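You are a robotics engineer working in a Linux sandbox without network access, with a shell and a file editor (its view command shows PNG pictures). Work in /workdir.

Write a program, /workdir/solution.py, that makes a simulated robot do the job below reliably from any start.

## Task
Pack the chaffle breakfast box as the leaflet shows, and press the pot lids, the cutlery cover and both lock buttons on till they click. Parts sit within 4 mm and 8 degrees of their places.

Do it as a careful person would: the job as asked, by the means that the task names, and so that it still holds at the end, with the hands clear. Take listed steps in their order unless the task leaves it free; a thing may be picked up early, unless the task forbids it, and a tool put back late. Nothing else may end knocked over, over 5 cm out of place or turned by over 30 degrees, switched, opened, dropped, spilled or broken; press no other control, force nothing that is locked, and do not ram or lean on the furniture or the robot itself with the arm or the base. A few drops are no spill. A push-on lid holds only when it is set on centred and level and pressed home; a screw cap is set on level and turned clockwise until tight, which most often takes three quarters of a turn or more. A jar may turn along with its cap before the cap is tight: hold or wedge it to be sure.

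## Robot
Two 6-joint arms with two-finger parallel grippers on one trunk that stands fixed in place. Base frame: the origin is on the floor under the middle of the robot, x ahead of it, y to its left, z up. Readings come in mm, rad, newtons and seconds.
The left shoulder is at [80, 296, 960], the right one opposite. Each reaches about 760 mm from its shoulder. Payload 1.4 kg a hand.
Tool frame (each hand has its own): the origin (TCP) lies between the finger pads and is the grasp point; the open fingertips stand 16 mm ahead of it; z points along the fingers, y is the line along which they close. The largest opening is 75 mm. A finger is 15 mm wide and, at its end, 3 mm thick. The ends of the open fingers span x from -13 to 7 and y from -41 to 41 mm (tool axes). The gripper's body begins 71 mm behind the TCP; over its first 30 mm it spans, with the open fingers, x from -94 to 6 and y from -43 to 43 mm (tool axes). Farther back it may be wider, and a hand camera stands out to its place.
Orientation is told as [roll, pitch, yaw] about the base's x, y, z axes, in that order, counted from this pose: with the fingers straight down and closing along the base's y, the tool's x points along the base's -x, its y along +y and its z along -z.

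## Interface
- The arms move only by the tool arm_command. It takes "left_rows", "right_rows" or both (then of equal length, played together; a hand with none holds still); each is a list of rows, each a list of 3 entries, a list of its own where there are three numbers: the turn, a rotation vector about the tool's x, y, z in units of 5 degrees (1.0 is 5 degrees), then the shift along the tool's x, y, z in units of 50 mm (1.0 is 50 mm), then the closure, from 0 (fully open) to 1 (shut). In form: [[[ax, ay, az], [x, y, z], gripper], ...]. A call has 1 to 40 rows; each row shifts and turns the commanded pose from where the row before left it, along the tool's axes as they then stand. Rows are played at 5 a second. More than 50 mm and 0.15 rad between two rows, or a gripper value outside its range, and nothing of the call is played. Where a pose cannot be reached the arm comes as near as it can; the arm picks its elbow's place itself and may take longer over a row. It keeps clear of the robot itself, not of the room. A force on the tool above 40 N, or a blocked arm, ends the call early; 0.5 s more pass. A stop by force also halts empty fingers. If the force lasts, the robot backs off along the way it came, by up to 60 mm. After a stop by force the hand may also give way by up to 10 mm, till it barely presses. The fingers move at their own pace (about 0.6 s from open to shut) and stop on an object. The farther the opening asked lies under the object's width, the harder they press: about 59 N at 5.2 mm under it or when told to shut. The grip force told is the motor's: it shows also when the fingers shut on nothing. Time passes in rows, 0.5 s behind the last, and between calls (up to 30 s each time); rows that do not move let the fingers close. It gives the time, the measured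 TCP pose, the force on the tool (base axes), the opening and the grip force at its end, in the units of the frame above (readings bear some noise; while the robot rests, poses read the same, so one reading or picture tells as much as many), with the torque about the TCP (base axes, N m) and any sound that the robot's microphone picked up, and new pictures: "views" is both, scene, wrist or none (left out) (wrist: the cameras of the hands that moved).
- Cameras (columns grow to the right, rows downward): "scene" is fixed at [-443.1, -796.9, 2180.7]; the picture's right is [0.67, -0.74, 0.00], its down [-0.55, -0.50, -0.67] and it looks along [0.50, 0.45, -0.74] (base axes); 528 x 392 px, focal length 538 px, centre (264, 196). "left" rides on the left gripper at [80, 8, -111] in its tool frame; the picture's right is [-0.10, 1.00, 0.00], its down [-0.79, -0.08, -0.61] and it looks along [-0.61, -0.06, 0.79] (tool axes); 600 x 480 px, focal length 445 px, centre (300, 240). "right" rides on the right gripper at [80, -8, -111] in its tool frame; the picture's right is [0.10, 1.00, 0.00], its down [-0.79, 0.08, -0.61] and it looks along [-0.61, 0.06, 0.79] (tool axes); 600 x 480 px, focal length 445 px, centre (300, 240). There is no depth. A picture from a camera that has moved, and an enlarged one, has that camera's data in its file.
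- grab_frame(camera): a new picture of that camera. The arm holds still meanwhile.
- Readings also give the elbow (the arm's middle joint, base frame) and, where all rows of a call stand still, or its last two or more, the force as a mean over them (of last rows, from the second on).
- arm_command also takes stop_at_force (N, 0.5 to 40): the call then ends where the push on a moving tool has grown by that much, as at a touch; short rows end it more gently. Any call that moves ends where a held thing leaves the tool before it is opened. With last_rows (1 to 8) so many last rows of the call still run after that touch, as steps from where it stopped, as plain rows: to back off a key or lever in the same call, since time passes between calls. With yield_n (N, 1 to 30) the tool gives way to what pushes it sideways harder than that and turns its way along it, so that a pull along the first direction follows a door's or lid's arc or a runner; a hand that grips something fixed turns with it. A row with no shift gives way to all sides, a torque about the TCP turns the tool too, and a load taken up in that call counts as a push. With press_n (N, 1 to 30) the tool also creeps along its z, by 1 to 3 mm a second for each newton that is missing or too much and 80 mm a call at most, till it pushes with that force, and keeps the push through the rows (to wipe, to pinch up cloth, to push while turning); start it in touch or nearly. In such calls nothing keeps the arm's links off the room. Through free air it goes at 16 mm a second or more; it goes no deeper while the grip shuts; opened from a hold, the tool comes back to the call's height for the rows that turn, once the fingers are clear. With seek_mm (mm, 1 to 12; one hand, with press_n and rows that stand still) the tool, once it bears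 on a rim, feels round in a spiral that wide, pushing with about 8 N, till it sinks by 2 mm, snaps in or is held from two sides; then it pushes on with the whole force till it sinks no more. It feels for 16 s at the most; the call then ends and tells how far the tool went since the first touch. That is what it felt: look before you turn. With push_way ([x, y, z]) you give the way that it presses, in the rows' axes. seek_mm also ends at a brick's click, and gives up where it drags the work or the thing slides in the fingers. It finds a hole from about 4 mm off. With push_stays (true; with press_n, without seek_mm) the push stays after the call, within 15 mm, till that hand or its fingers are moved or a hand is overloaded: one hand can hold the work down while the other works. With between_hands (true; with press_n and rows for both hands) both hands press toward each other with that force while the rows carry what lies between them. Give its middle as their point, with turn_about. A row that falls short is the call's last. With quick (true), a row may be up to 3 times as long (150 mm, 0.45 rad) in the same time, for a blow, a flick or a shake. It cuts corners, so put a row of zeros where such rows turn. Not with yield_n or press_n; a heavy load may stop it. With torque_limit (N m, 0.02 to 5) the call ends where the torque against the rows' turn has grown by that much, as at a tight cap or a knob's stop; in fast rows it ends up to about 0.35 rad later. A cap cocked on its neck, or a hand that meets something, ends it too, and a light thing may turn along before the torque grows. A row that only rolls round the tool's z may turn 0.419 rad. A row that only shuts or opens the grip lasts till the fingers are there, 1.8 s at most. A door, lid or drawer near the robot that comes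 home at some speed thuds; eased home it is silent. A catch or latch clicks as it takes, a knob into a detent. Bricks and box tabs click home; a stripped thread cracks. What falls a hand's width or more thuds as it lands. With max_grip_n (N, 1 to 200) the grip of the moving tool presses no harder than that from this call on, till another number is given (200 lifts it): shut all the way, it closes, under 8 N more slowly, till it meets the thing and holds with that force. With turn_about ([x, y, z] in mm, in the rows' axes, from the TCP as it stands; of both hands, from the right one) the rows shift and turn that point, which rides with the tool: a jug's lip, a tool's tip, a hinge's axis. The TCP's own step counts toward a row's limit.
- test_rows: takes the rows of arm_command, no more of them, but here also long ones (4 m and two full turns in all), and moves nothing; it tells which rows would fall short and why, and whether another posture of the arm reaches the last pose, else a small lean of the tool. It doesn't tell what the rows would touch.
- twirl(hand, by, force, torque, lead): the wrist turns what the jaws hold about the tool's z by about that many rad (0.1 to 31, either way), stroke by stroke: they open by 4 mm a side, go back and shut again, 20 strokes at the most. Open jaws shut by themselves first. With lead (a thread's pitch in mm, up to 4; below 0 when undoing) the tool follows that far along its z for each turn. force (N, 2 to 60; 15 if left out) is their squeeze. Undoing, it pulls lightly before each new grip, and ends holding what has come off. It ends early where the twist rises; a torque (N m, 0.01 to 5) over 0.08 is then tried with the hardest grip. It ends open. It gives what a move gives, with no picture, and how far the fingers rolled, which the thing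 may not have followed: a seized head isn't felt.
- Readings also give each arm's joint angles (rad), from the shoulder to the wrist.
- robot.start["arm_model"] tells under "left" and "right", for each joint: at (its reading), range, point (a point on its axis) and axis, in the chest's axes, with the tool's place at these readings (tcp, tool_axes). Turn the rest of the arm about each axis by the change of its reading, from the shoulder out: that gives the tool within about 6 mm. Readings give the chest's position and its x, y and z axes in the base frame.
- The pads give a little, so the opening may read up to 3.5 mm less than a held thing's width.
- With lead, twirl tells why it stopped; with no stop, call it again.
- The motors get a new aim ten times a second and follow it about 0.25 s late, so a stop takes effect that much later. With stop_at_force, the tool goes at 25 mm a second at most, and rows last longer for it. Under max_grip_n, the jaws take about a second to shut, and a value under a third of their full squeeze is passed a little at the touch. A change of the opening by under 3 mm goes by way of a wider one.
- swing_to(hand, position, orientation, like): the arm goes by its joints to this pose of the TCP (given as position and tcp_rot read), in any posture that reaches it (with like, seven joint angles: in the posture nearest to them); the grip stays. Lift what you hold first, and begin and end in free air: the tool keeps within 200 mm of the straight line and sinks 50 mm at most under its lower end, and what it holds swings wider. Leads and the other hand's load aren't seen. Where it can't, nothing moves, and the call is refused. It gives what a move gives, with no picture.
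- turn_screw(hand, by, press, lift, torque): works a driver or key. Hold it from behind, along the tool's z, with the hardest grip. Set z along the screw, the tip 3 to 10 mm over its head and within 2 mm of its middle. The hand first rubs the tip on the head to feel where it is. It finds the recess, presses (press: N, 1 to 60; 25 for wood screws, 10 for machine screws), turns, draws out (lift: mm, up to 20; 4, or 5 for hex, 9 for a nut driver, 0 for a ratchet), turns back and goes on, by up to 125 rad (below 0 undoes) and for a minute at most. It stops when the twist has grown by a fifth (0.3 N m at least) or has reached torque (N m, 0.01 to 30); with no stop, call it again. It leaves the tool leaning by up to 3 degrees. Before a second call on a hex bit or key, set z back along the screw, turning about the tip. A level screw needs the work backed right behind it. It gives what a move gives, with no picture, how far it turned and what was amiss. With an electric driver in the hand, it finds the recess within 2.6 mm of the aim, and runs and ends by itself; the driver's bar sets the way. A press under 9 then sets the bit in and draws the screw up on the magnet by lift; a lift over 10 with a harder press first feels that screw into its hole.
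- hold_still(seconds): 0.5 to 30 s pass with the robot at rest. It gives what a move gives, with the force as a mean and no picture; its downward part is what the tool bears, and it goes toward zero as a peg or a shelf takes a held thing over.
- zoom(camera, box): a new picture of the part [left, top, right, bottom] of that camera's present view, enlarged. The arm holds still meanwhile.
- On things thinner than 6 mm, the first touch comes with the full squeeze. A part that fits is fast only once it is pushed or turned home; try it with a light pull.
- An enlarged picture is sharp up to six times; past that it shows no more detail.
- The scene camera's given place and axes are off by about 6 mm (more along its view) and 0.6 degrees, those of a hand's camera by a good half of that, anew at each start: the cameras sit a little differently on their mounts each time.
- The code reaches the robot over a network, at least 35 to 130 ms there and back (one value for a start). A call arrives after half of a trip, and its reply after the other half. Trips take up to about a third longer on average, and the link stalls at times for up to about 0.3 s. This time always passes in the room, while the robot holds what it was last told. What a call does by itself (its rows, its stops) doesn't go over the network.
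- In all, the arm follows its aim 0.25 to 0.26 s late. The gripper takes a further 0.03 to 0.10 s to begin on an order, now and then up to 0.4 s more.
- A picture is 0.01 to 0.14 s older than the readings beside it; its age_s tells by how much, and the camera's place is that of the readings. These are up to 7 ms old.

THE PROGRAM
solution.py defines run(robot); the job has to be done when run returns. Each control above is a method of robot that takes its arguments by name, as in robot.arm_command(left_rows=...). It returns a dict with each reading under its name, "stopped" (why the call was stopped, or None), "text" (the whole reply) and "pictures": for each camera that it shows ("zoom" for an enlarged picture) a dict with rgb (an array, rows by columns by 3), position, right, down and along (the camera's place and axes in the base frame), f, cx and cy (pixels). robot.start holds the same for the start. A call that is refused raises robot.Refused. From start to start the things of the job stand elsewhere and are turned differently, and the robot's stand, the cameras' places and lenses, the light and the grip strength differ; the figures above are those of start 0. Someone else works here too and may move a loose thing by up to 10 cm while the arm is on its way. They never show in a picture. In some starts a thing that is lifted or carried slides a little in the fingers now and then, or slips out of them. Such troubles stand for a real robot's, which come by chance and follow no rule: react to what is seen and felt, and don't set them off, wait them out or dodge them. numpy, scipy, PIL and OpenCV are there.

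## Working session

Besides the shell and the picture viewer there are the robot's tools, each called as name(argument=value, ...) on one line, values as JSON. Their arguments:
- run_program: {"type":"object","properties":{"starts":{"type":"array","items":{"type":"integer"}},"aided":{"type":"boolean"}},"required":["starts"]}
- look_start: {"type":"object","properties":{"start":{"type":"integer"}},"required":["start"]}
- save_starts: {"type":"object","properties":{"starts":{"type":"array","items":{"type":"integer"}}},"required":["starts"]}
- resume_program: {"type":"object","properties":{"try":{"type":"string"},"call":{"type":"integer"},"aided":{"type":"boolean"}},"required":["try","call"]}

Start 0 reads:
t: 0.0
left_position: [308.0, 247.2, 966.8]
left_tcp_rot: [0.002, 0.004, 0.0]
left_wrist_force: [0.2, 0.0, -1.0]
left_ft_torque: [0.0, 0.01, -0.01]
left_opening: 74.9
left_grasp_force: 0.1
left_joint angles: [0.18, 0.098, 0.0, 1.777, 1.271, 1.573, 0.18]
left_elbow: [105.9, 293.1, 1224.0]
right_position: [294.2, -405.0, 962.4]
right_tcp_rot: [-0.014, 0.012, 0.0]
right_wrist_force: [0.0, 1.0, 0.3]
right_ft_torque: [-0.03, 0.0, -0.01]
right_opening: 74.8
right_grasp_force: 0.1
right_joint angles: [-0.351, 0.105, 0.0, 1.787, 1.255, 1.588, -0.353]
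right_elbow: [106.0, -314.3, 1223.5]
chest position: [0.0, -0.1, 959.8]
chest axes: [[1.0, -0.0004, 0.0], [0.0004, 1.0, 0.0], [0.0, 0.0, 1.0]]
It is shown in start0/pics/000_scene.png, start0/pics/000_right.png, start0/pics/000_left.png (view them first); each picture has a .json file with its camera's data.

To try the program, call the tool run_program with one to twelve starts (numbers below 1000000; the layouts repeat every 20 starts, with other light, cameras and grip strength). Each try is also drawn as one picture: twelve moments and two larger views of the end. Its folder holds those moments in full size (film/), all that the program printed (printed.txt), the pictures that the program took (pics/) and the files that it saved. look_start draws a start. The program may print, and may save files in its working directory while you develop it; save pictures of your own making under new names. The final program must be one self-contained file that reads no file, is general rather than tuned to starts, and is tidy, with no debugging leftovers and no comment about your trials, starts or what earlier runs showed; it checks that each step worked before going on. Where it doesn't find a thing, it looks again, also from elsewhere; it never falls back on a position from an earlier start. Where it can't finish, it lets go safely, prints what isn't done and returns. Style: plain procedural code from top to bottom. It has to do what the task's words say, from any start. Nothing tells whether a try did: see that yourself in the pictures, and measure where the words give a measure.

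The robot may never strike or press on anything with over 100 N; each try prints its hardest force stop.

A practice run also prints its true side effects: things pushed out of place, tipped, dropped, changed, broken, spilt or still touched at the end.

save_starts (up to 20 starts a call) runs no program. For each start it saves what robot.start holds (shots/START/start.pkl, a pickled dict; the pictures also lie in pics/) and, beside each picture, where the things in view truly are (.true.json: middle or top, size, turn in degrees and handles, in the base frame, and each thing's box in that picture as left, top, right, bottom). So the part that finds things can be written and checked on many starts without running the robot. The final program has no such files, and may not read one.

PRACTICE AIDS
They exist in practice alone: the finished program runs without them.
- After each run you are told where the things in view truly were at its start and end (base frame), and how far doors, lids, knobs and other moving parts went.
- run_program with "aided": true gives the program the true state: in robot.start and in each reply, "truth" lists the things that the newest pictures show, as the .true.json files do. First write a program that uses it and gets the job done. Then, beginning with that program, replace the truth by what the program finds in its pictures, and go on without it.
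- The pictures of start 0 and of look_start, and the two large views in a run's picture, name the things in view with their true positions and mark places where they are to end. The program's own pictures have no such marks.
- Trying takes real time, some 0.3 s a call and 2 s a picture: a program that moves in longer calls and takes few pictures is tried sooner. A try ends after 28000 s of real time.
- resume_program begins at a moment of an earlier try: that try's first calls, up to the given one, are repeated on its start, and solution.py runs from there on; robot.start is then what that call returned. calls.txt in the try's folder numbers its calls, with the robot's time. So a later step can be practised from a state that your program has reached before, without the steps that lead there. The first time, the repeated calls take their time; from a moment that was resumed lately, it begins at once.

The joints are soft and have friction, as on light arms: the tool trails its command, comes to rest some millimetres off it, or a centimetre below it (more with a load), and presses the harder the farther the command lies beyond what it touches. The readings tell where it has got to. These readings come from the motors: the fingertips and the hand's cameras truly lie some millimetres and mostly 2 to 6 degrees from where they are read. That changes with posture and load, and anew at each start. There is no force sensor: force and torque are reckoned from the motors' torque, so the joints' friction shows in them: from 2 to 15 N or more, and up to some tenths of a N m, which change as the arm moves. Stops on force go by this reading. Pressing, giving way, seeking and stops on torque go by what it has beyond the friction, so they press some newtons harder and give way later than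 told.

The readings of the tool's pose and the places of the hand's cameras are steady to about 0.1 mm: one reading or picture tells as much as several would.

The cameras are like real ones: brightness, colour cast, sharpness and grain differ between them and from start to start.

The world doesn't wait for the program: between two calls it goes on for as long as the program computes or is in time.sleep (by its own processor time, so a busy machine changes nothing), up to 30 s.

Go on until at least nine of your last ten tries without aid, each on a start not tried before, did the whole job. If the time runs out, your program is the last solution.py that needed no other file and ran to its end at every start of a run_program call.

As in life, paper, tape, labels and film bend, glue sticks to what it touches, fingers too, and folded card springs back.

```bash
cd /workdir; ls -laR . | head -50; cat start0/pics/*.json; nproc; free -g; python3 -c "import numpy, scipy, cv2, PIL; print(numpy.__version__, scipy.__version__, cv2.__version__, PIL.__version__)"
```

```text
.:
total 16
drwxr-xr-x  4 agent agent 4096 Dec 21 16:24 .
drwxr-xr-x 22 root  root  4096 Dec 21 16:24 ..
drwxr-xr-x  2 agent agent 4096 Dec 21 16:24 pics
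drwxr-xr-x  3 agent agent 4096 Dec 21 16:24 start0

./pics:
total 8
drwxr-xr-x 2 agent agent 4096 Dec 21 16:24 .
drwxr-xr-x 4 agent agent 4096 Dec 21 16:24 ..

./start0:
total 12
drwxr-xr-x 3 agent agent 4096 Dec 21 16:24 .
drwxr-xr-x 4 agent agent 4096 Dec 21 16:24 ..
drwxr-xr-x 2 agent agent 4096 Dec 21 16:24 pics

./start0/pics:
total 1028
drwxr-xr-x 2 agent agent   4096 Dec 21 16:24 .
drwxr-xr-x 3 agent agent   4096 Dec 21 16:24 ..
-rw-r--r-- 1 agent agent    196 Jan  1  1970 000_left.json
-rw-r--r-- 1 agent agent 353436 Jan  1  1970 000_left.png
-rw-r--r-- 1 agent agent    197 Jan  1  1970 000_right.json
-rw-r--r-- 1 agent agent 328000 Jan  1  1970 000_right.png
-rw-r--r-- 1 agent agent    198 Jan  1  1970 000_scene.json
-rw-r--r-- 1 agent agent 341386 Jan  1  1970 000_scene.png
{"position": [226.6, 254.9, 1077.6], "right": [0.097, 0.9953, 0.0008], "down": [0.7892, -0.0774, 0.6092], "along": [0.6064, -0.0584, -0.7931], "f": 445.2, "cx": 300.0, "cy": 240.0, "age_s": 0.044}{"position": [214.7, -410.8, 1074.1], "right": [-0.0984, 0.9951, -0.0126], "down": [0.7945, 0.0862, 0.6012], "along": [0.5993, 0.0492, -0.799], "f": 445.2, "cx": 300.0, "cy": 240.0, "age_s": 0.035}{"position": [-443.1, -796.9, 2180.7], "right": [0.6692, -0.7431, 0.0], "down": [-0.5498, -0.4951, -0.6727], "along": [0.4999, 0.4502, -0.7399], "f": 538.5, "cx": 264.0, "cy": 196.0, "age_s": 0.055}2
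               total        used        free      shared  buff/cache   available
Mem:               3           0           3           0           0           3
Swap:              0           0           0
2.3.5 1.16.1 4.12.0 12.3.0
```

View /workdir/start0/pics/000_scene.png

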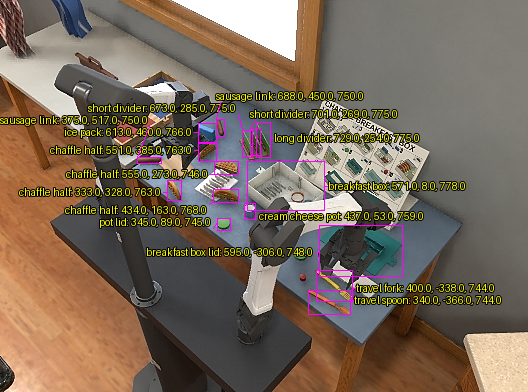

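View /workdir/start0/pics/000_right.png

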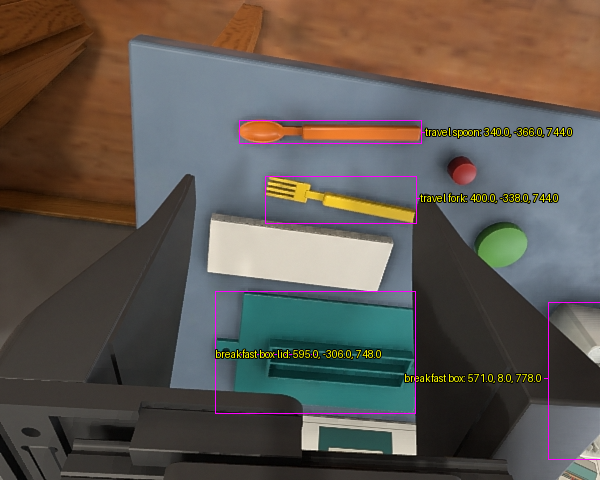

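View /workdir/start0/pics/000_left.png

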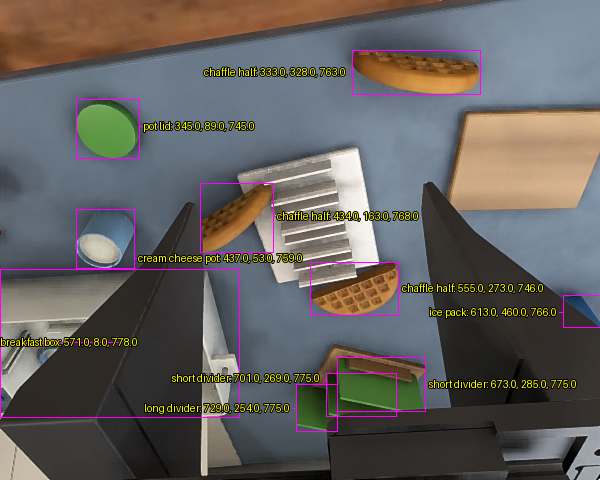

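save_starts(starts=[0,1,2,3,4,5,6,7,8,9,10,11,12,13,14,15,16,17,18,19])

```text
shots/0: start.pkl, pics/000_scene.true.json, pics/000_right.true.json, pics/000_left.true.json
shots/1: start.pkl, pics/000_scene.true.json, pics/000_right.true.json, pics/000_left.true.json
shots/2: start.pkl, pics/000_scene.true.json, pics/000_right.true.json, pics/000_left.true.json
shots/3: start.pkl, pics/000_scene.true.json, pics/000_right.true.json, pics/000_left.true.json
shots/4: start.pkl, pics/000_scene.true.json, pics/000_right.true.json, pics/000_left.true.json
shots/5: start.pkl, pics/000_scene.true.json, pics/000_right.true.json, pics/000_left.true.json
shots/6: start.pkl, pics/000_scene.true.json, pics/000_right.true.json, pics/000_left.true.json
shots/7: start.pkl, pics/000_scene.true.json, pics/000_right.true.json, pics/000_left.true.json
shots/8: start.pkl, pics/000_scene.true.json, pics/000_right.true.json, pics/000_left.true.json
shots/9: start.pkl, pics/000_scene.true.json, pics/000_right.true.json, pics/000_left.true.json
shots/10: start.pkl, pics/000_scene.true.json, pics/000_right.true.json, pics/000_left.true.json
shots/11: start.pkl, pics/000_scene.true.json, pics/000_right.true.json, pics/000_left.true.json
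shots/12: start.pkl, pics/000_scene.true.json, pics/000_right.true.json, pics/000_left.true.json
shots/13: start.pkl, pics/000_scene.true.json, pics/000_right.true.json, pics/000_left.true.json
shots/14: start.pkl, pics/000_scene.true.json, pics/000_right.true.json, pics/000_left.true.json
shots/15: start.pkl, pics/000_scene.true.json, pics/000_right.true.json, pics/000_left.true.json
shots/16: start.pkl, pics/000_scene.true.json, pics/000_right.true.json, pics/000_left.true.json
shots/17: start.pkl, pics/000_scene.true.json, pics/000_right.true.json, pics/000_left.true.json
shots/18: start.pkl, pics/000_scene.true.json, pics/000_right.true.json, pics/000_left.true.json
shots/19: start.pkl, pics/000_scene.true.json, pics/000_right.true.json, pics/000_left.true.json
```

```bash
cd /workdir; cat > solution.py <<'EOF'
import numpy as np, pickle
from PIL import Image
def run(robot):
    s = robot.start
    for k,v in s.items():
        if k not in ('pictures',):
            print(k, v)
    r = robot.zoom(camera='scene', box=[290,90,450,230])
    print(r.keys()); print(r['text'])
    r = robot.zoom(camera='scene', box=[305,95,385,165])
    r = robot.zoom(camera='scene', box=[360,120,450,190])
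    r = robot.zoom(camera='scene', box=[300,140,390,205])
    r = robot.zoom(camera='scene', box=[340,165,430,230])
    r = robot.zoom(camera='scene', box=[240,150,330,220])
    r = robot.zoom(camera='scene', box=[130,100,280,240])
    r = robot.zoom(camera='scene', box=[280,210,420,320])
EOF
```

```text
(no output)
```

run_program(starts=[0], aided=true)

```text
start 0: the program ran to its end; ended at 1 s after 8 calls; force stops 0; side effects: none; picture: runs/002_start0/film.png
truly, at the start (base frame, mm): breakfast box middle [571.0, 8.0, 778.0], turned -94.0 degrees; long divider middle [729.0, 254.0, 775.0], turned -118.0 degrees; short divider middle [701.0, 269.0, 775.0], turned -118.0 degrees; short divider middle [673.0, 285.0, 775.0], turned -118.0 degrees; ice pack middle [613.0, 460.0, 766.0], turned -78.0 degrees; chaffle half middle [434.0, 163.0, 768.0], turned 118.0 degrees; chaffle half middle [551.0, 385.0, 763.0], turned -179.0 degrees; chaffle half middle [555.0, 273.0, 746.0], turned -71.0 degrees; chaffle half middle [333.0, 328.0, 763.0], turned 76.0 degrees; sausage link middle [375.0, 517.0, 750.0], turned -45.0 degrees; sausage link middle [688.0, 450.0, 750.0], turned 55.0 degrees; cream cheese pot middle [437.0, 53.0, 759.0], turned 82.0 degrees; breakfast box lid middle [595.0, -306.0, 748.0], turned -89.0 degrees; travel fork middle [400.0, -338.0, 744.0], turned -94.0 degrees; travel spoon middle [340.0, -366.0, 744.0], turned -82.0 degrees; pot lid middle [345.0, 89.0, 745.0], turned 102.0 degrees
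truly, at the end (base frame, mm): breakfast box middle [571.0, 8.0, 778.0], turned -94.0 degrees; long divider middle [729.0, 254.0, 775.0], turned -118.0 degrees; short divider middle [701.0, 269.0, 775.0], turned -118.0 degrees; short divider middle [673.0, 285.0, 775.0], turned -118.0 degrees; ice pack middle [613.0, 460.0, 766.0], turned -78.0 degrees; chaffle half middle [434.0, 163.0, 768.0], turned 118.0 degrees; chaffle half middle [551.0, 385.0, 763.0], turned -179.0 degrees; chaffle half middle [555.0, 273.0, 746.0], turned -71.0 degrees; chaffle half middle [333.0, 328.0, 763.0], turned 76.0 degrees; sausage link middle [375.0, 517.0, 750.0], turned -45.0 degrees; sausage link middle [688.0, 450.0, 750.0], turned 55.0 degrees; cream cheese pot middle [437.0, 53.0, 759.0], turned 82.0 degrees; breakfast box lid middle [595.0, -306.0, 748.0], turned -89.0 degrees; travel fork middle [400.0, -338.0, 744.0], turned -94.0 degrees; travel spoon middle [340.0, -366.0, 744.0], turned -82.0 degrees; pot lid middle [345.0, 89.0, 745.0], turned 102.0 degrees
, {'name': 'sausage link', 'centre': [688.0, 450.0, 750.0], 'size': [92.0, 20.0, 19.0], 'yaw': 55.0, 'tilt': 0, 'foot_top_z': [740.0, 759.0]}, {'name': 'cream cheese pot', 'centre': [437.0, 53.0, 759.0], 'size': [38.0, 38.0, 38.0], 'yaw': 82.0, 'tilt': 0, 'foot_top_z': [740.0, 778.0]}, {'name': 'breakfast box lid', 'centre': [595.0, -306.0, 748.0], 'size': [268.0, 166.0, 17.0], 'yaw': -89.0, 'tilt': 0, 'foot_top_z': [740.0, 757.0]}, {'name': 'travel fork', 'centre': [400.0, -338.0, 744.0], 'size': [142.0, 18.0, 9.0], 'yaw': -94.0, 'tilt': 0, 'foot_top_z': [740.0, 749.0]}, {'name': 'travel spoon', 'centre': [340.0, -366.0, 744.0], 'size': [142.0, 18.0, 9.0], 'yaw': -82.0, 'tilt': 0, 'foot_top_z': [740.0, 749.0]}, {'name':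 'pot lid', 'centre': [345.0, 89.0, 745.0], 'size': [45.0, 45.0, 11.0], 'yaw': 102.0, 'tilt': 0, 'foot_top_z': [740.0, 751.0]}]
arm_model {'left': {'at': [0.17907, 0.09704, 0.0, 1.7764, 1.27095, 1.57184, 0.17959], 'range': [[-2.58309, 3.01942], [-1.53589, 2.05949], [0.0, 0.0], [0.03491, 3.05433], [-1.53589, 1.53589], [0.03491, 3.10669], [-2.05949, 2.05949]], 'point': [[60.0, 300.0, -40.9], [79.7, 296.4, 0.0], [79.7, 296.4, 0.0], [104.9, 291.9, 262.8], [352.6, 247.0, 247.0], [391.2, 240.0, 172.9], [352.3, 247.1, 137.7]], 'axis': [[0.0, 0.0, -1.0], [0.1781, 0.984, 0.0], [0.0, 0.0, 0.0], [0.1781, 0.984, 0.0], [0.1781, 0.984, 0.0], [0.984, -0.1781, -0.003], [0.0028, -0.0016, 1.0]], 'slides': [False, False, False, False, False, False, False], 'tcp': [307.9, 247.3, 6.8], 'tool_axes': [[-1.0, -0.0006, 0.0028], [-0.0005, 1.0, 0.0016], [-0.0028, 0.0016, -1.0]]}, 'right': {'at': [-0.35081, 0.10437, 0.0, 1.78774, 1.25559, 1.58755, -0.35168], 'range': [[-2.58309, 3.01942], [-1.53589, 2.05949], [0.0, 0.0], [0.03491, 3.05433], [-1.53589, 1.53589], [0.03491, 3.10669], [-2.05949, 2.05949]], 'point': [[60.0, -300.0, -40.9], [78.8, -306.8, 0.0], [78.8, -306.8, 0.0], [104.6, -316.3, 262.6], [340.7, -402.7, 242.1], [377.4, -416.1, 167.9], [339.9, -403.0, 132.8]], 'axis': [[0.0, 0.0, 1.0], [0.3437, 0.9391, 0.0], [0.0, 0.0, 0.0], [0.3437, 0.9391, 0.0], [0.3437, 0.9391, 0.0], [-0.9391, 0.3437, 0.0061], [-0.0115, -0.0136, -0.9998]], 'slides': [False, False, False, False, False, False, False], 'tcp': [294.4, -404.9, 2.4], 'tool_axes': [[-0.9999, -0.0009, 0.0115], [-0.001, 0.9999, -0.0135], [-0.0115, -0.0136, -0.9998]]}}
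dict_keys(['stopped', 'text', '2.80 times; it has an f, cx and cy of its own', 'truth', 'pictures'])
2.80 times; it has an f, cx and cy of its own
```

```bash
cd /workdir; ls -R runs | head -60; cat runs/002_start0/printed.txt | cut -c1-3000; cat shots/0/pics/000_scene.true.json
```

```text
runs:
002_start0

runs/002_start0:
calls.txt
film
film.png
pics
printed.txt
solution.py

runs/002_start0/film:
00_0s.png
01_0s.png
02_0s.png
03_0s.png
04_0s.png
05_0s.png
06_1s.png
07_1s.png
08_1s.png
09_1s.png
10_1s.png
11_1s.png

runs/002_start0/pics:
000_left.json
000_left.png
000_right.json
000_right.png
000_scene.json
000_scene.png
001_zoom.json
001_zoom.png
002_zoom.json
002_zoom.png
003_zoom.json
003_zoom.png
004_zoom.json
004_zoom.png
005_zoom.json
005_zoom.png
006_zoom.json
006_zoom.png
007_zoom.json
007_zoom.png
008_zoom.json
008_zoom.png
stopped None
text t: 0.0
left_position: [308.0, 247.2, 966.8]
left_tcp_rot: [0.002, 0.004, 0.0]
left_wrist_force: [0.2, 0.0, -1.0]
left_ft_torque: [0.0, 0.01, -0.01]
left_opening: 74.9
left_grasp_force: 0.1
left_joint angles: [0.18, 0.098, 0.0, 1.777, 1.271, 1.573, 0.18]
left_elbow: [105.9, 293.1, 1224.0]
right_position: [294.2, -405.0, 962.4]
right_tcp_rot: [-0.014, 0.012, 0.0]
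right_wrist_force: [0.0, 1.0, 0.3]
right_ft_torque: [-0.03, 0.0, -0.01]
right_opening: 74.8
right_grasp_force: 0.1
right_joint angles: [-0.351, 0.105, 0.0, 1.787, 1.255, 1.588, -0.353]
right_elbow: [106.0, -314.3, 1223.5]
chest position: [0.0, -0.1, 959.8]
chest axes: [[1.0, -0.0004, 0.0], [0.0004, 1.0, 0.0], [0.0, 0.0, 1.0]]
t 0.0
left_position [308.0, 247.2, 966.8]
left_tcp_rot [0.002, 0.004, 0.0]
left_wrist_force [0.2, 0.0, -1.0]
left_ft_torque [0.0, 0.01, -0.01]
left_opening 74.9
left_grasp_force 0.1
left_joint angles [0.18, 0.098, 0.0, 1.777, 1.271, 1.573, 0.18]
left_elbow [105.9, 293.1, 1224.0]
right_position [294.2, -405.0, 962.4]
right_tcp_rot [-0.014, 0.012, 0.0]
right_wrist_force [0.0, 1.0, 0.3]
right_ft_torque [-0.03, 0.0, -0.01]
right_opening 74.8
right_grasp_force 0.1
right_joint angles [-0.351, 0.105, 0.0, 1.787, 1.255, 1.588, -0.353]
right_elbow [106.0, -314.3, 1223.5]
chest position [0.0, -0.1, 959.8]
chest axes [[1.0, -0.0004, 0.0], [0.0004, 1.0, 0.0], [0.0, 0.0, 1.0]]
truth [{'name': 'breakfast box', 'centre': [571.0, 8.0, 778.0], 'size': [268.0, 166.0, 77.0], 'yaw': -94.0, 'tilt': 0, 'foot_top_z': [740.0, 817.0]}, {'name': 'long divider', 'centre': [729.0, 254.0, 775.0], 'size': [157.0, 3.0, 54.0], 'yaw': -118.0, 'tilt': 0, 'foot_top_z': [748.0, 802.0]}, {'name': 'short divider', 'centre': [701.0, 269.0, 775.0], 'size': [103.0, 3.0, 54.0], 'yaw': -118.0, 'tilt': 0, 'foot_top_z': [748.0, 802.0]}, {'name': 'short divider', 'centre': [673.0, 285.0, 775.0], 'size': [103.0, 3.0, 54.0], 'yaw': -118.0, 'tilt': 0, 'foot_top_z': [748.0, 802.0]}, {'name': 'ice pack', 'centre': [613.0, 460.0, 766.0], 'size': [92.0, 24.0, 53.0], 'yaw': -78.0, 'tilt': 0, 'foot_top_z': [740.0, 793.0]}, {'name': 'chaffle half', 'centre': [434.0, 163.0, 768.0], 'size': [93.0, 13.0, 46.0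], 'yaw': 118.0, 'tilt': 7, 'foot_top_z': [740.0, 797.0]}, {'name': 'chaffle half', 'centre': [551.0, 385.0, 763.0], 'size': [93.0, 13.0, 46.0], 'yaw': -179.0, 'tilt': 0, 'foot_top_z': [740.0, 787.0]}, {'name': 'chaffle half', 'centre': [555.0, 273.0, 746.0], 'size': [93.0, 13.0, 46.0], 'yaw': -71.0, 'tilt': 90, 'foot_top_z': [740.0, 753.0]}, {'name': 'chaffle half', 'centre': [333.0, 328.0, 763.0], 'size': [93.0, 13.0, 46.0], 'yaw': 76.0, 'tilt': 0, 'foot_top_z': [740.0, 787.0]}, {'name': 'sausage link', 'centre': [375.0, 517.0, 750.0], 'size': [92.0, 20.0, 19.0], 'yaw': -45.0, 'tilt': 0, 'foot_top_z': [740.0, 759.0]}, {'name': 'sausage link', 'centre': [688.0, 450.0, 750.0], 'size': [92.0, 20.0, 19.0], 'yaw': 55.0, 'tilt': 0, 'foot_top_z': [740.0, 759.0]}, {'name': 'cream cheese pot', 'centre': [437.0, 53.0, 759.0], 'size': [38.0, 38.0, 38.0], 'yaw': 82.0, 'tilt': 0, 'foot_top_z': [740.0, 778.0]}, {'name': 'breakfast box lid', 'centre': [595.0, -306.0, 748.0], 'size': [268.0, 166.0, 17.0], 'yaw': -89.0, 'tilt': 0, 'foot_top_z': [740.0, 757.0]}, {'name': 'travel fork', 'centre': [400.0, -338.0, 744.0], 'size': [142.0, 18.0, 9.0], 'yaw': -94.0, 'tilt': 0, 'foot_top_z': [740.0, 749.0]}, {'name': 'travel spoon', 'centre': [340.0, -366.0, 744.0], 'size': [142.0, 18.0, 9.0], 'yaw': -82.0, 'tilt': 0, 'foot_top_z': [740.0, 749.0]}, {'name': 'pot lid', 'centre': [345.0, 89.0, 745.0], 'size': [45.0, 45.0, 11.0], 'yaw': 102.0, 'tilt': 0, 'foot_top_z': [740.0, 751.0]}]
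arm_model {'left': {'at': [0.17907, 0.09704, 0.0, 1.7764, 1.27095, 1.57184, 0.17959], 'range': [[-2.58309, 3.01942], [-1.53589, 2.05949], [0.0, 0.0], [0.03491, 3.05433], [-1.53589, 1.53589], [0.03491, 3.10669], [-2.05949, 2.05949]], 'point': [[60.0, 300.0, -40.9], [79.7, 296.4, 0.0], [79.7, 296.4, 0.0], [104.9, 291.9, 262.8], [352.6, 247.0, 247.0], [391.2, 240.0, 172.9], [352.3, 247.1, 137.7]], 'axis': [[0.0, 0.0, -1.0], [0.1781, 0.984, 0.0], [0.0, 0.0, 0.0], [0.1781, 0.984, 0.0], [0.1781, 0.984, 0.0], [0.984, -0.1781, -0.003], [0.0028, -0.0016, 1.0]], 'slides': [False, False, False, False, False, False, False], 'tcp': [307.9, 247.3, 6.8], 'tool_axes': [[-1.0, -0.0006, 0.0028], [-0.0005, 1.0, 0.0016], [-0.0028, 0.0016, -1.0]]}, 'right': {'at': [-0.35081, 0.10437, 0.0, 1.78774, 1.25559, 1.58755, -0.35168], 'range': [[-2.58309, 3.01942], [-1.53589, 2.05949], [0.0, 0.0], [0.03491, 3.05433], [-1.53589, 1.53589], [0.03491, 3.10669], [-2.05949, 2.05949]], 'point': [[60.0, -300.0, -40.9], [78.8, -306.8, 0.0], [78.8, -306.8, 0.0], [104.6, -316.3, 262.6], [340.7, -402.7, 242.1], [377.4, -416.1, 167.9], [339.9, -403.0, 132.8]], 'axis': [[0.0, 0.0, 1.0], [0.3437, 0.9391, 0.0], [0.0, 0.0, 0.0], [0.3437, 0.9391, 0.0], [0.3437, 0.9391, 0.0], [-0.9391, 0.3437, 0.0061], [-0.0115, -0.0136, -0.9998]], 'slides': [False, False, False, False, False, False, False], 'tcp': [294.4, -404.9, 2.4], 'tool_axes': [[-0.9999, -0.0009, 0.0115], [-0.001, 0.9999, -0.0135], [-0.0115, -0.0136, -0.9998]]}}
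dict_keys(['stopped', 'text', '2.80 times; it has an f, cx and cy of its own', 'truth', 'pictures'])
2.80 times; it has an f, cx and cy of its own
{"time_s": 0.0, "things": [{"name": "breakfast box", "centre": [571.0, 8.0, 778.0], "size": [268.0, 166.0, 77.0], "yaw": -94.0, "tilt": 0, "foot_top_z": [740.0, 817.0], "box": [247, 161, 324, 210]}, {"name": "long divider", "centre": [729.0, 254.0, 775.0], "size": [157.0, 3.0, 54.0], "yaw": -118.0, "tilt": 0, "foot_top_z": [748.0, 802.0], "box": [256, 122, 270, 157]}, {"name": "short divider", "centre": [701.0, 269.0, 775.0], "size": [103.0, 3.0, 54.0], "yaw": -118.0, "tilt": 0, "foot_top_z": [748.0, 802.0], "box": [250, 128, 260, 155]}, {"name": "short divider", "centre": [673.0, 285.0, 775.0], "size": [103.0, 3.0, 54.0], "yaw": -118.0, "tilt": 0, "foot_top_z": [748.0, 802.0], "box": [242, 130, 252, 157]}, {"name": "ice pack", "centre": [613.0, 460.0, 766.0], "size": [92.0, 24.0, 53.0], "yaw": -78.0, "tilt": 0, "foot_top_z": [740.0, 793.0], "box": [198, 123, 216, 142]}, {"name": "chaffle half", "centre": [434.0, 163.0, 768.0], "size": [93.0, 13.0, 46.0], "yaw": 118.0, "tilt": 7, "foot_top_z": [740.0, 797.0], "box": [213, 189, 238, 202]}, {"name": "chaffle half", "centre": [551.0, 385.0, 763.0], "size": [93.0, 13.0, 46.0], "yaw": -179.0, "tilt": 0, "foot_top_z": [740.0, 787.0], "box": [198, 143, 216, 161]}, {"name": "chaffle half", "centre": [555.0, 273.0, 746.0], "size": [93.0, 13.0, 46.0], "yaw": -71.0, "tilt": 90, "foot_top_z": [740.0, 753.0], "box": [214, 161, 238, 174]}, {"name": "chaffle half", "centre": [333.0, 328.0, 763.0], "size": [93.0, 13.0, 46.0], "yaw": 76.0, "tilt": 0, "foot_top_z": [740.0, 787.0], "box": [167, 180, 181, 200]}, {"name": "sausage link", "centre": [375.0, 517.0, 750.0], "size": [92.0, 20.0, 19.0],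 "yaw": -45.0, "tilt": 0, "foot_top_z": [740.0, 759.0], "box": [137, 157, 161, 163]}, {"name": "sausage link", "centre": [688.0, 450.0, 750.0], "size": [92.0, 20.0, 19.0], "yaw": 55.0, "tilt": 0, "foot_top_z": [740.0, 759.0], "box": [216, 119, 224, 136]}, {"name": "cream cheese pot", "centre": [437.0, 53.0, 759.0], "size": [38.0, 38.0, 38.0], "yaw": 82.0, "tilt": 0, "foot_top_z": [740.0, 778.0], "box": [244, 203, 255, 219]}, {"name": "breakfast box lid", "centre": [595.0, -306.0, 748.0], "size": [268.0, 166.0, 17.0], "yaw": -89.0, "tilt": 0, "foot_top_z": [740.0, 757.0], "box": [319, 225, 402, 276]}, {"name": "travel fork", "centre": [400.0, -338.0, 744.0], "size": [142.0, 18.0, 9.0], "yaw": -94.0, "tilt": 0, "foot_top_z": [740.0, 749.0], "box": [316, 270, 352, 301]}, {"name": "travel spoon", "centre": [340.0, -366.0, 744.0], "size": [142.0, 18.0, 9.0], "yaw": -82.0, "tilt": 0, "foot_top_z": [740.0, 749.0], "box": [308, 290, 350, 314]}, {"name": "pot lid", "centre": [345.0, 89.0, 745.0], "size": [45.0, 45.0, 11.0], "yaw": 102.0, "tilt": 0, "foot_top_z": [740.0, 751.0], "box": [217, 218, 230, 230]}]}
```

View /workdir/runs/002_start0/pics/001_zoom.png

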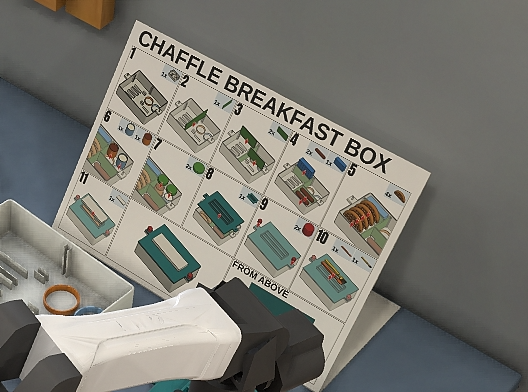

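View /workdir/runs/002_start0/pics/006_zoom.png

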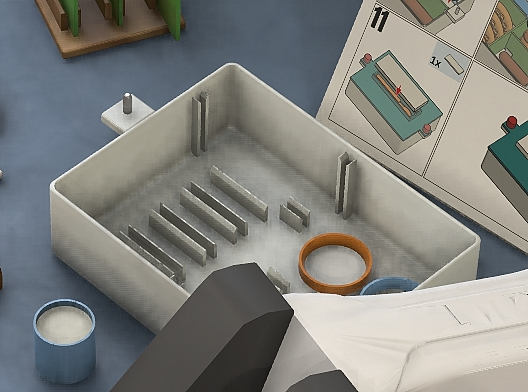

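View /workdir/runs/002_start0/pics/007_zoom.png

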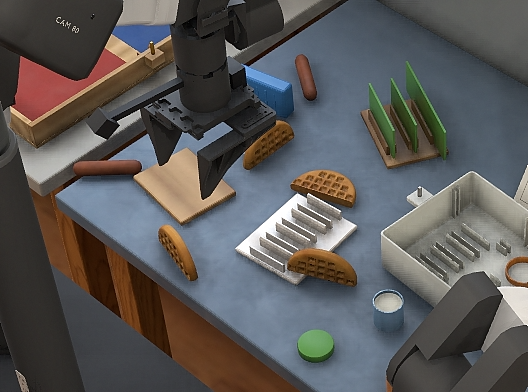

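View /workdir/runs/002_start0/film.png

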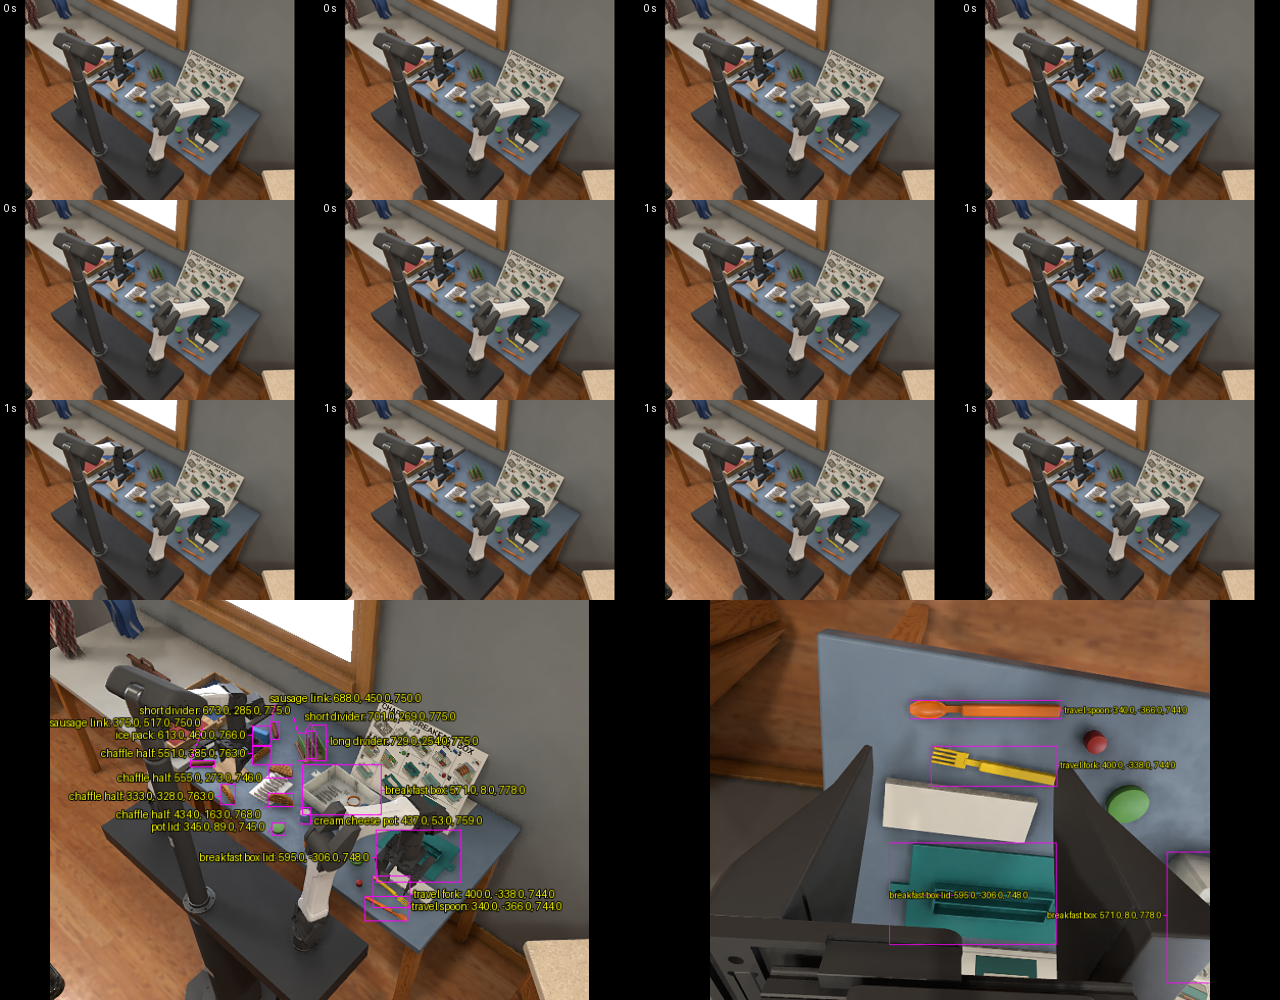

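```bash
cd /workdir; python3 - <<'EOF'
from PIL import Image
import json
ims=[Image.open(f'shots/{i}/pics/000_scene.png') for i in range(20)]
print([im.size for im in ims])
for k in range(2):
    W=Image.new('RGB',(528*3,392*4))
    for j in range(10):
        i=k*10+j
        W.paste(ims[i],((j%3)*528,(j//3)*392))
    W.save(f'/tmp/all{k}.png')
names={}
for i in range(20):
    seen={}
    for c in ['scene','left','right']:
        for t in json.load(open(f'shots/{i}/pics/000_{c}.true.json'))['things']:
            seen[(t['name'],tuple(t['centre']))]=t
    print('---',i,len(seen))
    for t in seen.values():
        names.setdefault(t['name'],set()).add(tuple(t['size']))
    print('; '.join(f"{t['name']} {[int(x) for x in t['centre']]} y{t['yaw']:.0f} t{t['tilt']}" for t in seen.values()))
print(names)
EOF
```

```text
[(528, 392), (528, 392), (528, 392), (528, 392), (528, 392), (528, 392), (528, 392), (528, 392), (528, 392), (528, 392), (528, 392), (528, 392), (528, 392), (528, 392), (528, 392), (528, 392), (528, 392), (528, 392), (528, 392), (528, 392)]
--- 0 16
breakfast box [571, 8, 778] y-94 t0; long divider [729, 254, 775] y-118 t0; short divider [701, 269, 775] y-118 t0; short divider [673, 285, 775] y-118 t0; ice pack [613, 460, 766] y-78 t0; chaffle half [434, 163, 768] y118 t7; chaffle half [551, 385, 763] y-179 t0; chaffle half [555, 273, 746] y-71 t90; chaffle half [333, 328, 763] y76 t0; sausage link [375, 517, 750] y-45 t0; sausage link [688, 450, 750] y55 t0; cream cheese pot [437, 53, 759] y82 t0; breakfast box lid [595, -306, 748] y-89 t0; travel fork [400, -338, 744] y-94 t0; travel spoon [340, -366, 744] y-82 t0; pot lid [345, 89, 745] y102 t0
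--- 1 16
breakfast box [579, 3, 778] y-91 t0; long divider [660, 260, 775] y-90 t0; short divider [628, 260, 775] y-90 t0; short divider [596, 260, 775] y-90 t0; ice pack [743, 340, 766] y-177 t0; chaffle half [758, 228, 763] y85 t0; chaffle half [547, 210, 763] y82 t0; chaffle half [328, 200, 763] y-65 t0; sausage link [332, 74, 750] y-87 t0; sausage link [604, 529, 750] y-179 t0; syrup pot [387, 93, 759] y-135 t0; cream cheese pot [340, -95, 759] y-96 t0; breakfast box lid [591, -303, 748] y-90 t0; travel fork [384, -381, 744] y-89 t0; travel spoon [339, -430, 744] y87 t0; pot lid [443, -3, 745] y-69 t0
--- 2 16
breakfast box [563, -110, 778] y-90 t0; long divider [745, 158, 775] y-79 t0; short divider [713, 152, 775] y-79 t0; short divider [682, 146, 775] y-79 t0; ice pack [675, 291, 766] y119 t0; chaffle half [401, 253, 769] y-141 t9; chaffle half [328, 308, 763] y79 t0; chaffle half [332, 146, 763] y100 t0; chaffle half [753, 307, 763] y61 t0; sausage link [485, 367, 759] y43 t0; sausage link [506, 239, 750] y178 t0; syrup pot [431, 16, 759] y-121 t0; cream cheese pot [387, -48, 759] y-85 t0; breakfast box lid [598, -400, 748] y-90 t0; travel fork [370, -448, 744] y-118 t0; travel spoon [383, -189, 744] y9 t0
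--- 3 16
breakfast box [556, -47, 778] y-89 t0; long divider [636, 182, 775] y-103 t0; short divider [605, 190, 775] y-103 t0; short divider [574, 197, 775] y-103 t0; ice pack [790, 367, 766] y100 t0; chaffle half [499, 343, 763] y91 t0; chaffle half [364, 101, 763] y10 t0; chaffle half [403, 443, 763] y-21 t0; chaffle half [361, 357, 769] y173 t7; sausage link [343, 296, 750] y-7 t0; sausage link [545, 420, 750] y101 t0; syrup pot [362, -127, 759] y49 t0; cream cheese pot [370, 42, 759] y81 t0; breakfast box lid [598, -350, 748] y-90 t0; travel fork [398, -430, 744] y-94 t0; travel spoon [331, -376, 744] y-92 t0
--- 4 16
breakfast box [558, 10, 778] y-90 t0; long divider [660, 260, 775] y-90 t0; short divider [628, 260, 775] y-90 t0; short divider [596, 260, 775] y-90 t0; ice pack [808, 367, 766] y-125 t0; chaffle half [395, 144, 768] y68 t6; chaffle half [524, 374, 763] y72 t0; chaffle half [751, 248, 763] y-61 t0; chaffle half [492, 500, 763] y20 t0; sausage link [341, 378, 750] y39 t0; sausage link [628, 472, 750] y172 t0; syrup pot [343, 257, 759] y-134 t0; cream cheese pot [325, -85, 759] y-162 t0; breakfast box lid [598, -300, 748] y-90 t0; travel fork [399, -410, 744] y-170 t0; travel spoon [348, -263, 744] y-80 t0
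--- 5 16
breakfast box [584, -93, 778] y-84 t0; long divider [708, 158, 775] y-91 t0; short divider [676, 158, 775] y-91 t0; short divider [644, 159, 775] y-91 t0; ice pack [606, 343, 766] y87 t0; chaffle half [317, 174, 763] y-92 t0; chaffle half [579, 121, 763] y120 t0; chaffle half [422, 209, 749] y-29 t97; chaffle half [534, 355, 763] y128 t0; sausage link [690, 373, 750] y-33 t0; sausage link [340, 320, 750] y34 t0; syrup pot [400, -28, 759] y178 t0; cream cheese pot [401, -87, 759] y97 t0; breakfast box lid [595, -403, 748] y-89 t0; travel fork [394, -466, 744] y-83 t0; travel spoon [333, -470, 744] y103 t0
--- 6 16
breakfast box [578, 1, 778] y-85 t0; long divider [670, 250, 775] y-84 t0; short divider [638, 247, 775] y-84 t0; short divider [607, 243, 775] y-84 t0; ice pack [601, 481, 766] y-43 t0; chaffle half [357, 311, 763] y7 t0; chaffle half [392, 153, 763] y178 t0; chaffle half [778, 141, 763] y77 t0; chaffle half [523, 460, 763] y105 t0; sausage link [529, 351, 750] y-52 t0; syrup pot [423, 74, 759] y50 t0; cream cheese pot [352, 4, 759] y-95 t0; breakfast box lid [598, -300, 748] y-90 t0; travel fork [313, -379, 744] y-85 t0; travel spoon [379, -323, 744] y-99 t0; pot lid [405, -183, 745] y-116 t0
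--- 7 16
breakfast box [564, -3, 778] y-88 t0; long divider [631, 238, 775] y-65 t0; short divider [602, 225, 775] y-65 t0; short divider [573, 211, 775] y-65 t0; ice pack [716, 284, 766] y117 t0; chaffle half [333, 170, 763] y-95 t0; chaffle half [346, 308, 763] y-109 t0; chaffle half [466, 391, 772] y110 t0; chaffle half [529, 431, 763] y-82 t0; sausage link [692, 484, 750] y-10 t0; syrup pot [407, 12, 759] y-124 t0; cream cheese pot [462, -184, 759] y-87 t0; breakfast box lid [598, -300, 748] y-90 t0; travel fork [389, -342, 744] y-90 t0; travel spoon [326, -350, 744] y-93 t0; pot lid [353, -212, 745] y-69 t0
--- 8 16
breakfast box [553, 3, 778] y-87 t0; long divider [653, 276, 775] y-84 t0; short divider [621, 272, 775] y-84 t0; short divider [589, 269, 775] y-84 t0; ice pack [775, 154, 766] y62 t0; chaffle half [485, 393, 772] y136 t0; chaffle half [465, 251, 770] y-101 t0; chaffle half [775, 309, 763] y61 t0; chaffle half [332, 158, 763] y86 t0; sausage link [349, 470, 750] y88 t0; sausage link [359, 337, 750] y90 t0; syrup pot [414, -23, 759] y101 t0; cream cheese pot [335, -33, 759] y56 t0; breakfast box lid [598, -300, 748] y-90 t0; travel fork [322, -370, 744] y-86 t0; travel spoon [386, -310, 744] y-84 t0
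--- 9 16
breakfast box [521, -342, 778] y-89 t0; long divider [659, -118, 775] y-113 t0; short divider [630, -106, 775] y-113 t0; short divider [600, -93, 775] y-113 t0; ice pack [564, 21, 766] y-165 t0; chaffle half [289, -204, 763] y109 t0; chaffle half [523, -132, 763] y106 t0; chaffle half [665, 96, 763] y49 t0; chaffle half [445, 144, 763] y156 t0; sausage link [359, 81, 759] y80 t0; sausage link [473, 12, 750] y114 t144; syrup pot [359, -381, 759] y-24 t0; cream cheese pot [282, 26, 759] y-179 t0; breakfast box lid [544, -680, 748] y-92 t0; travel fork [349, -684, 744] y-88 t0; travel spoon [303, -700, 744] y-90 t0
--- 10 16
breakfast box [573, -96, 778] y-95 t0; long divider [636, 196, 775] y-102 t0; short divider [605, 203, 775] y-102 t0; short divider [573, 210, 775] y-102 t0; ice pack [784, 276, 766] y-152 t0; chaffle half [438, 141, 770] y-99 t0; chaffle half [414, 327, 772] y-13 t0; chaffle half [719, 86, 763] y131 t0; sausage link [324, 290, 750] y24 t0; sausage link [533, 365, 750] y-53 t0; syrup pot [433, -158, 759] y-164 t0; cream cheese pot [391, -28, 759] y-173 t0; breakfast box lid [598, -400, 748] y-90 t0; travel fork [396, -478, 744] y-89 t0; travel spoon [353, -450, 744] y-90 t0; pot lid [365, -177, 745] y-21 t0
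--- 11 16
breakfast box [539, 62, 778] y-95 t0; long divider [581, 308, 775] y-90 t0; short divider [549, 308, 775] y-90 t0; short divider [517, 307, 775] y-90 t0; ice pack [679, 436, 766] y-39 t0; chaffle half [527, 435, 763] y-120 t0; chaffle half [294, 404, 763] y-56 t0; chaffle half [430, 416, 772] y-78 t0; chaffle half [273, 133, 763] y72 t0; sausage link [334, 483, 756] y177 t9; sausage link [519, 532, 750] y1 t0; syrup pot [282, 247, 759] y-79 t0; cream cheese pot [379, 174, 759] y62 t0; breakfast box lid [549, -263, 748] y-90 t0; travel fork [362, -275, 744] y-90 t0; travel spoon [400, -38, 744] y96 t0
--- 12 16
breakfast box [557, 116, 778] y-87 t0; long divider [662, 366, 775] y-92 t0; short divider [630, 367, 775] y-92 t0; short divider [598, 368, 775] y-92 t0; ice pack [801, 348, 766] y-72 t0; chaffle half [356, 458, 763] y-109 t0; chaffle half [328, 347, 763] y100 t0; chaffle half [427, 187, 763] y82 t0; chaffle half [550, 588, 763] y60 t0; sausage link [430, 463, 759] y-78 t0; sausage link [522, 473, 750] y-141 t0; syrup pot [361, 220, 759] y162 t0; cream cheese pot [399, 49, 759] y-102 t0; breakfast box lid [597, -177, 748] y-91 t0; travel fork [391, -279, 744] y-90 t0; travel spoon [348, -251, 744] y-85 t0
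--- 13 16
breakfast box [536, -92, 778] y-94 t0; long divider [735, 120, 775] y-102 t0; short divider [704, 127, 775] y-102 t0; short divider [673, 134, 775] y-102 t0; ice pack [677, 285, 766] y178 t0; chaffle half [566, 296, 763] y139 t0; chaffle half [421, 160, 770] y-98 t0; chaffle half [383, 389, 768] y-88 t6; chaffle half [485, 151, 770] y-98 t0; sausage link [451, 283, 756] y150 t10; sausage link [287, 225, 750] y-90 t0; syrup pot [298, -20, 759] y-150 t0; cream cheese pot [400, -40, 759] y100 t0; breakfast box lid [548, -400, 748] y-90 t0; travel fork [343, -384, 744] y-94 t0; travel spoon [287, -374, 744] y-83 t0
--- 14 16
breakfast box [586, -23, 778] y-91 t0; long divider [713, 189, 775] y-105 t0; short divider [682, 198, 775] y-105 t0; short divider [651, 206, 775] y-105 t0; ice pack [536, 412, 766] y-108 t0; chaffle half [333, 405, 763] y-97 t0; chaffle half [744, 307, 763] y12 t0; chaffle half [419, 255, 754] y-150 t92; chaffle half [433, 113, 768] y100 t6; sausage link [397, 435, 754] y119 t8; sausage link [337, 177, 750] y124 t0; syrup pot [441, -3, 759] y-172 t0; cream cheese pot [378, 65, 759] y177 t0; breakfast box lid [599, -342, 748] y-87 t0; travel fork [403, -400, 744] y-90 t0; travel spoon [348, -441, 744] y-99 t0
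--- 15 16
breakfast box [537, -53, 778] y-89 t0; long divider [581, 204, 775] y-105 t0; short divider [551, 213, 775] y-105 t0; ice pack [647, 393, 766] y0 t0; chaffle half [532, 362, 763] y-30 t0; chaffle half [282, 148, 763] y-59 t0; chaffle half [654, 61, 763] y-87 t0; chaffle half [725, 204, 763] y148 t0; sausage link [360, 445, 759] y88 t0; sausage link [423, 368, 759] y-7 t0; syrup pot [313, -143, 759] y85 t0; cream cheese pot [406, -23, 759] y-33 t0; breakfast box lid [548, -350, 748] y-90 t0; travel fork [339, -400, 744] y-92 t0; travel spoon [282, -378, 744] y-97 t0; pot lid [306, -241, 745] y-85 t0
--- 16 16
breakfast box [570, -109, 778] y-89 t0; long divider [682, 179, 775] y-107 t0; short divider [651, 189, 775] y-107 t0; short divider [621, 198, 775] y-107 t0; ice pack [735, 339, 766] y58 t0; chaffle half [341, 348, 763] y33 t0; chaffle half [461, -10, 763] y-89 t0; chaffle half [541, 174, 763] y98 t0; chaffle half [633, 325, 763] y80 t0; sausage link [379, 273, 755] y23 t10; sausage link [540, 297, 750] y-111 t72; syrup pot [436, -113, 759] y-159 t0; cream cheese pot [346, 15, 759] y-150 t0; breakfast box lid [598, -400, 748] y-90 t0; travel fork [398, -465, 744] y-89 t0; travel spoon [342, -459, 744] y-101 t0
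--- 17 16
breakfast box [532, -162, 778] y89 t0; long divider [614, 127, 775] y-88 t0; short divider [582, 126, 775] y-88 t0; short divider [550, 125, 775] y-88 t0; ice pack [514, 249, 766] y-177 t0; chaffle half [497, 118, 763] y104 t0; chaffle half [630, 296, 763] y-129 t0; chaffle half [785, 160, 763] y-132 t0; chaffle half [651, 6, 763] y-169 t0; sausage link [518, 335, 750] y-117 t0; sausage link [417, 357, 750] y-127 t0; syrup pot [280, 231, 759] y-40 t0; cream cheese pot [390, -7, 759] y-96 t0; breakfast box lid [548, -450, 748] y-90 t0; travel fork [344, -500, 744] y-81 t0; travel spoon [275, -473, 744] y83 t0
--- 18 16
breakfast box [541, -83, 778] y-91 t0; long divider [620, 165, 775] y-86 t0; short divider [589, 163, 775] y-86 t0; short divider [557, 161, 775] y-86 t0; ice pack [673, 367, 766] y126 t0; chaffle half [459, 128, 769] y-134 t9; chaffle half [632, 283, 763] y6 t0; chaffle half [752, 120, 763] y172 t0; chaffle half [298, 282, 763] y104 t0; sausage link [526, 353, 750] y-117 t0; sausage link [387, 379, 757] y-39 t12; syrup pot [353, -294, 759] y-101 t0; cream cheese pot [329, -149, 759] y103 t0; breakfast box lid [548, -400, 748] y-90 t0; travel fork [345, -483, 744] y-88 t0; travel spoon [295, -501, 744] y-91 t0
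--- 19 16
breakfast box [552, -79, 778] y-96 t0; long divider [755, 113, 775] y-77 t0; short divider [724, 106, 775] y-77 t0; short divider [693, 99, 775] y-77 t0; ice pack [704, 275, 766] y-130 t0; chaffle half [438, 410, 763] y-7 t0; chaffle half [356, 198, 769] y42 t9; chaffle half [552, 195, 763] y108 t0; chaffle half [789, 364, 763] y115 t0; sausage link [364, 335, 756] y-44 t13; sausage link [440, 234, 759] y86 t0; syrup pot [375, -122, 759] y110 t0; cream cheese pot [378, -15, 759] y81 t0; breakfast box lid [590, -386, 748] y-89 t0; travel fork [393, -435, 744] y-90 t0; travel spoon [348, -453, 744] y-95 t0
{'breakfast box': {(268.0, 166.0, 77.0)}, 'long divider': {(157.0, 3.0, 54.0)}, 'short divider': {(103.0, 3.0, 54.0)}, 'ice pack': {(92.0, 24.0, 53.0)}, 'chaffle half': {(93.0, 13.0, 46.0)}, 'sausage link': {(92.0, 20.0, 19.0)}, 'cream cheese pot': {(38.0, 38.0, 38.0)}, 'breakfast box lid': {(268.0, 166.0, 17.0)}, 'travel fork': {(142.0, 18.0, 9.0)}, 'travel spoon': {(142.0, 18.0, 9.0)}, 'pot lid': {(45.0, 45.0, 11.0)}, 'syrup pot': {(38.0, 38.0, 38.0)}}
```

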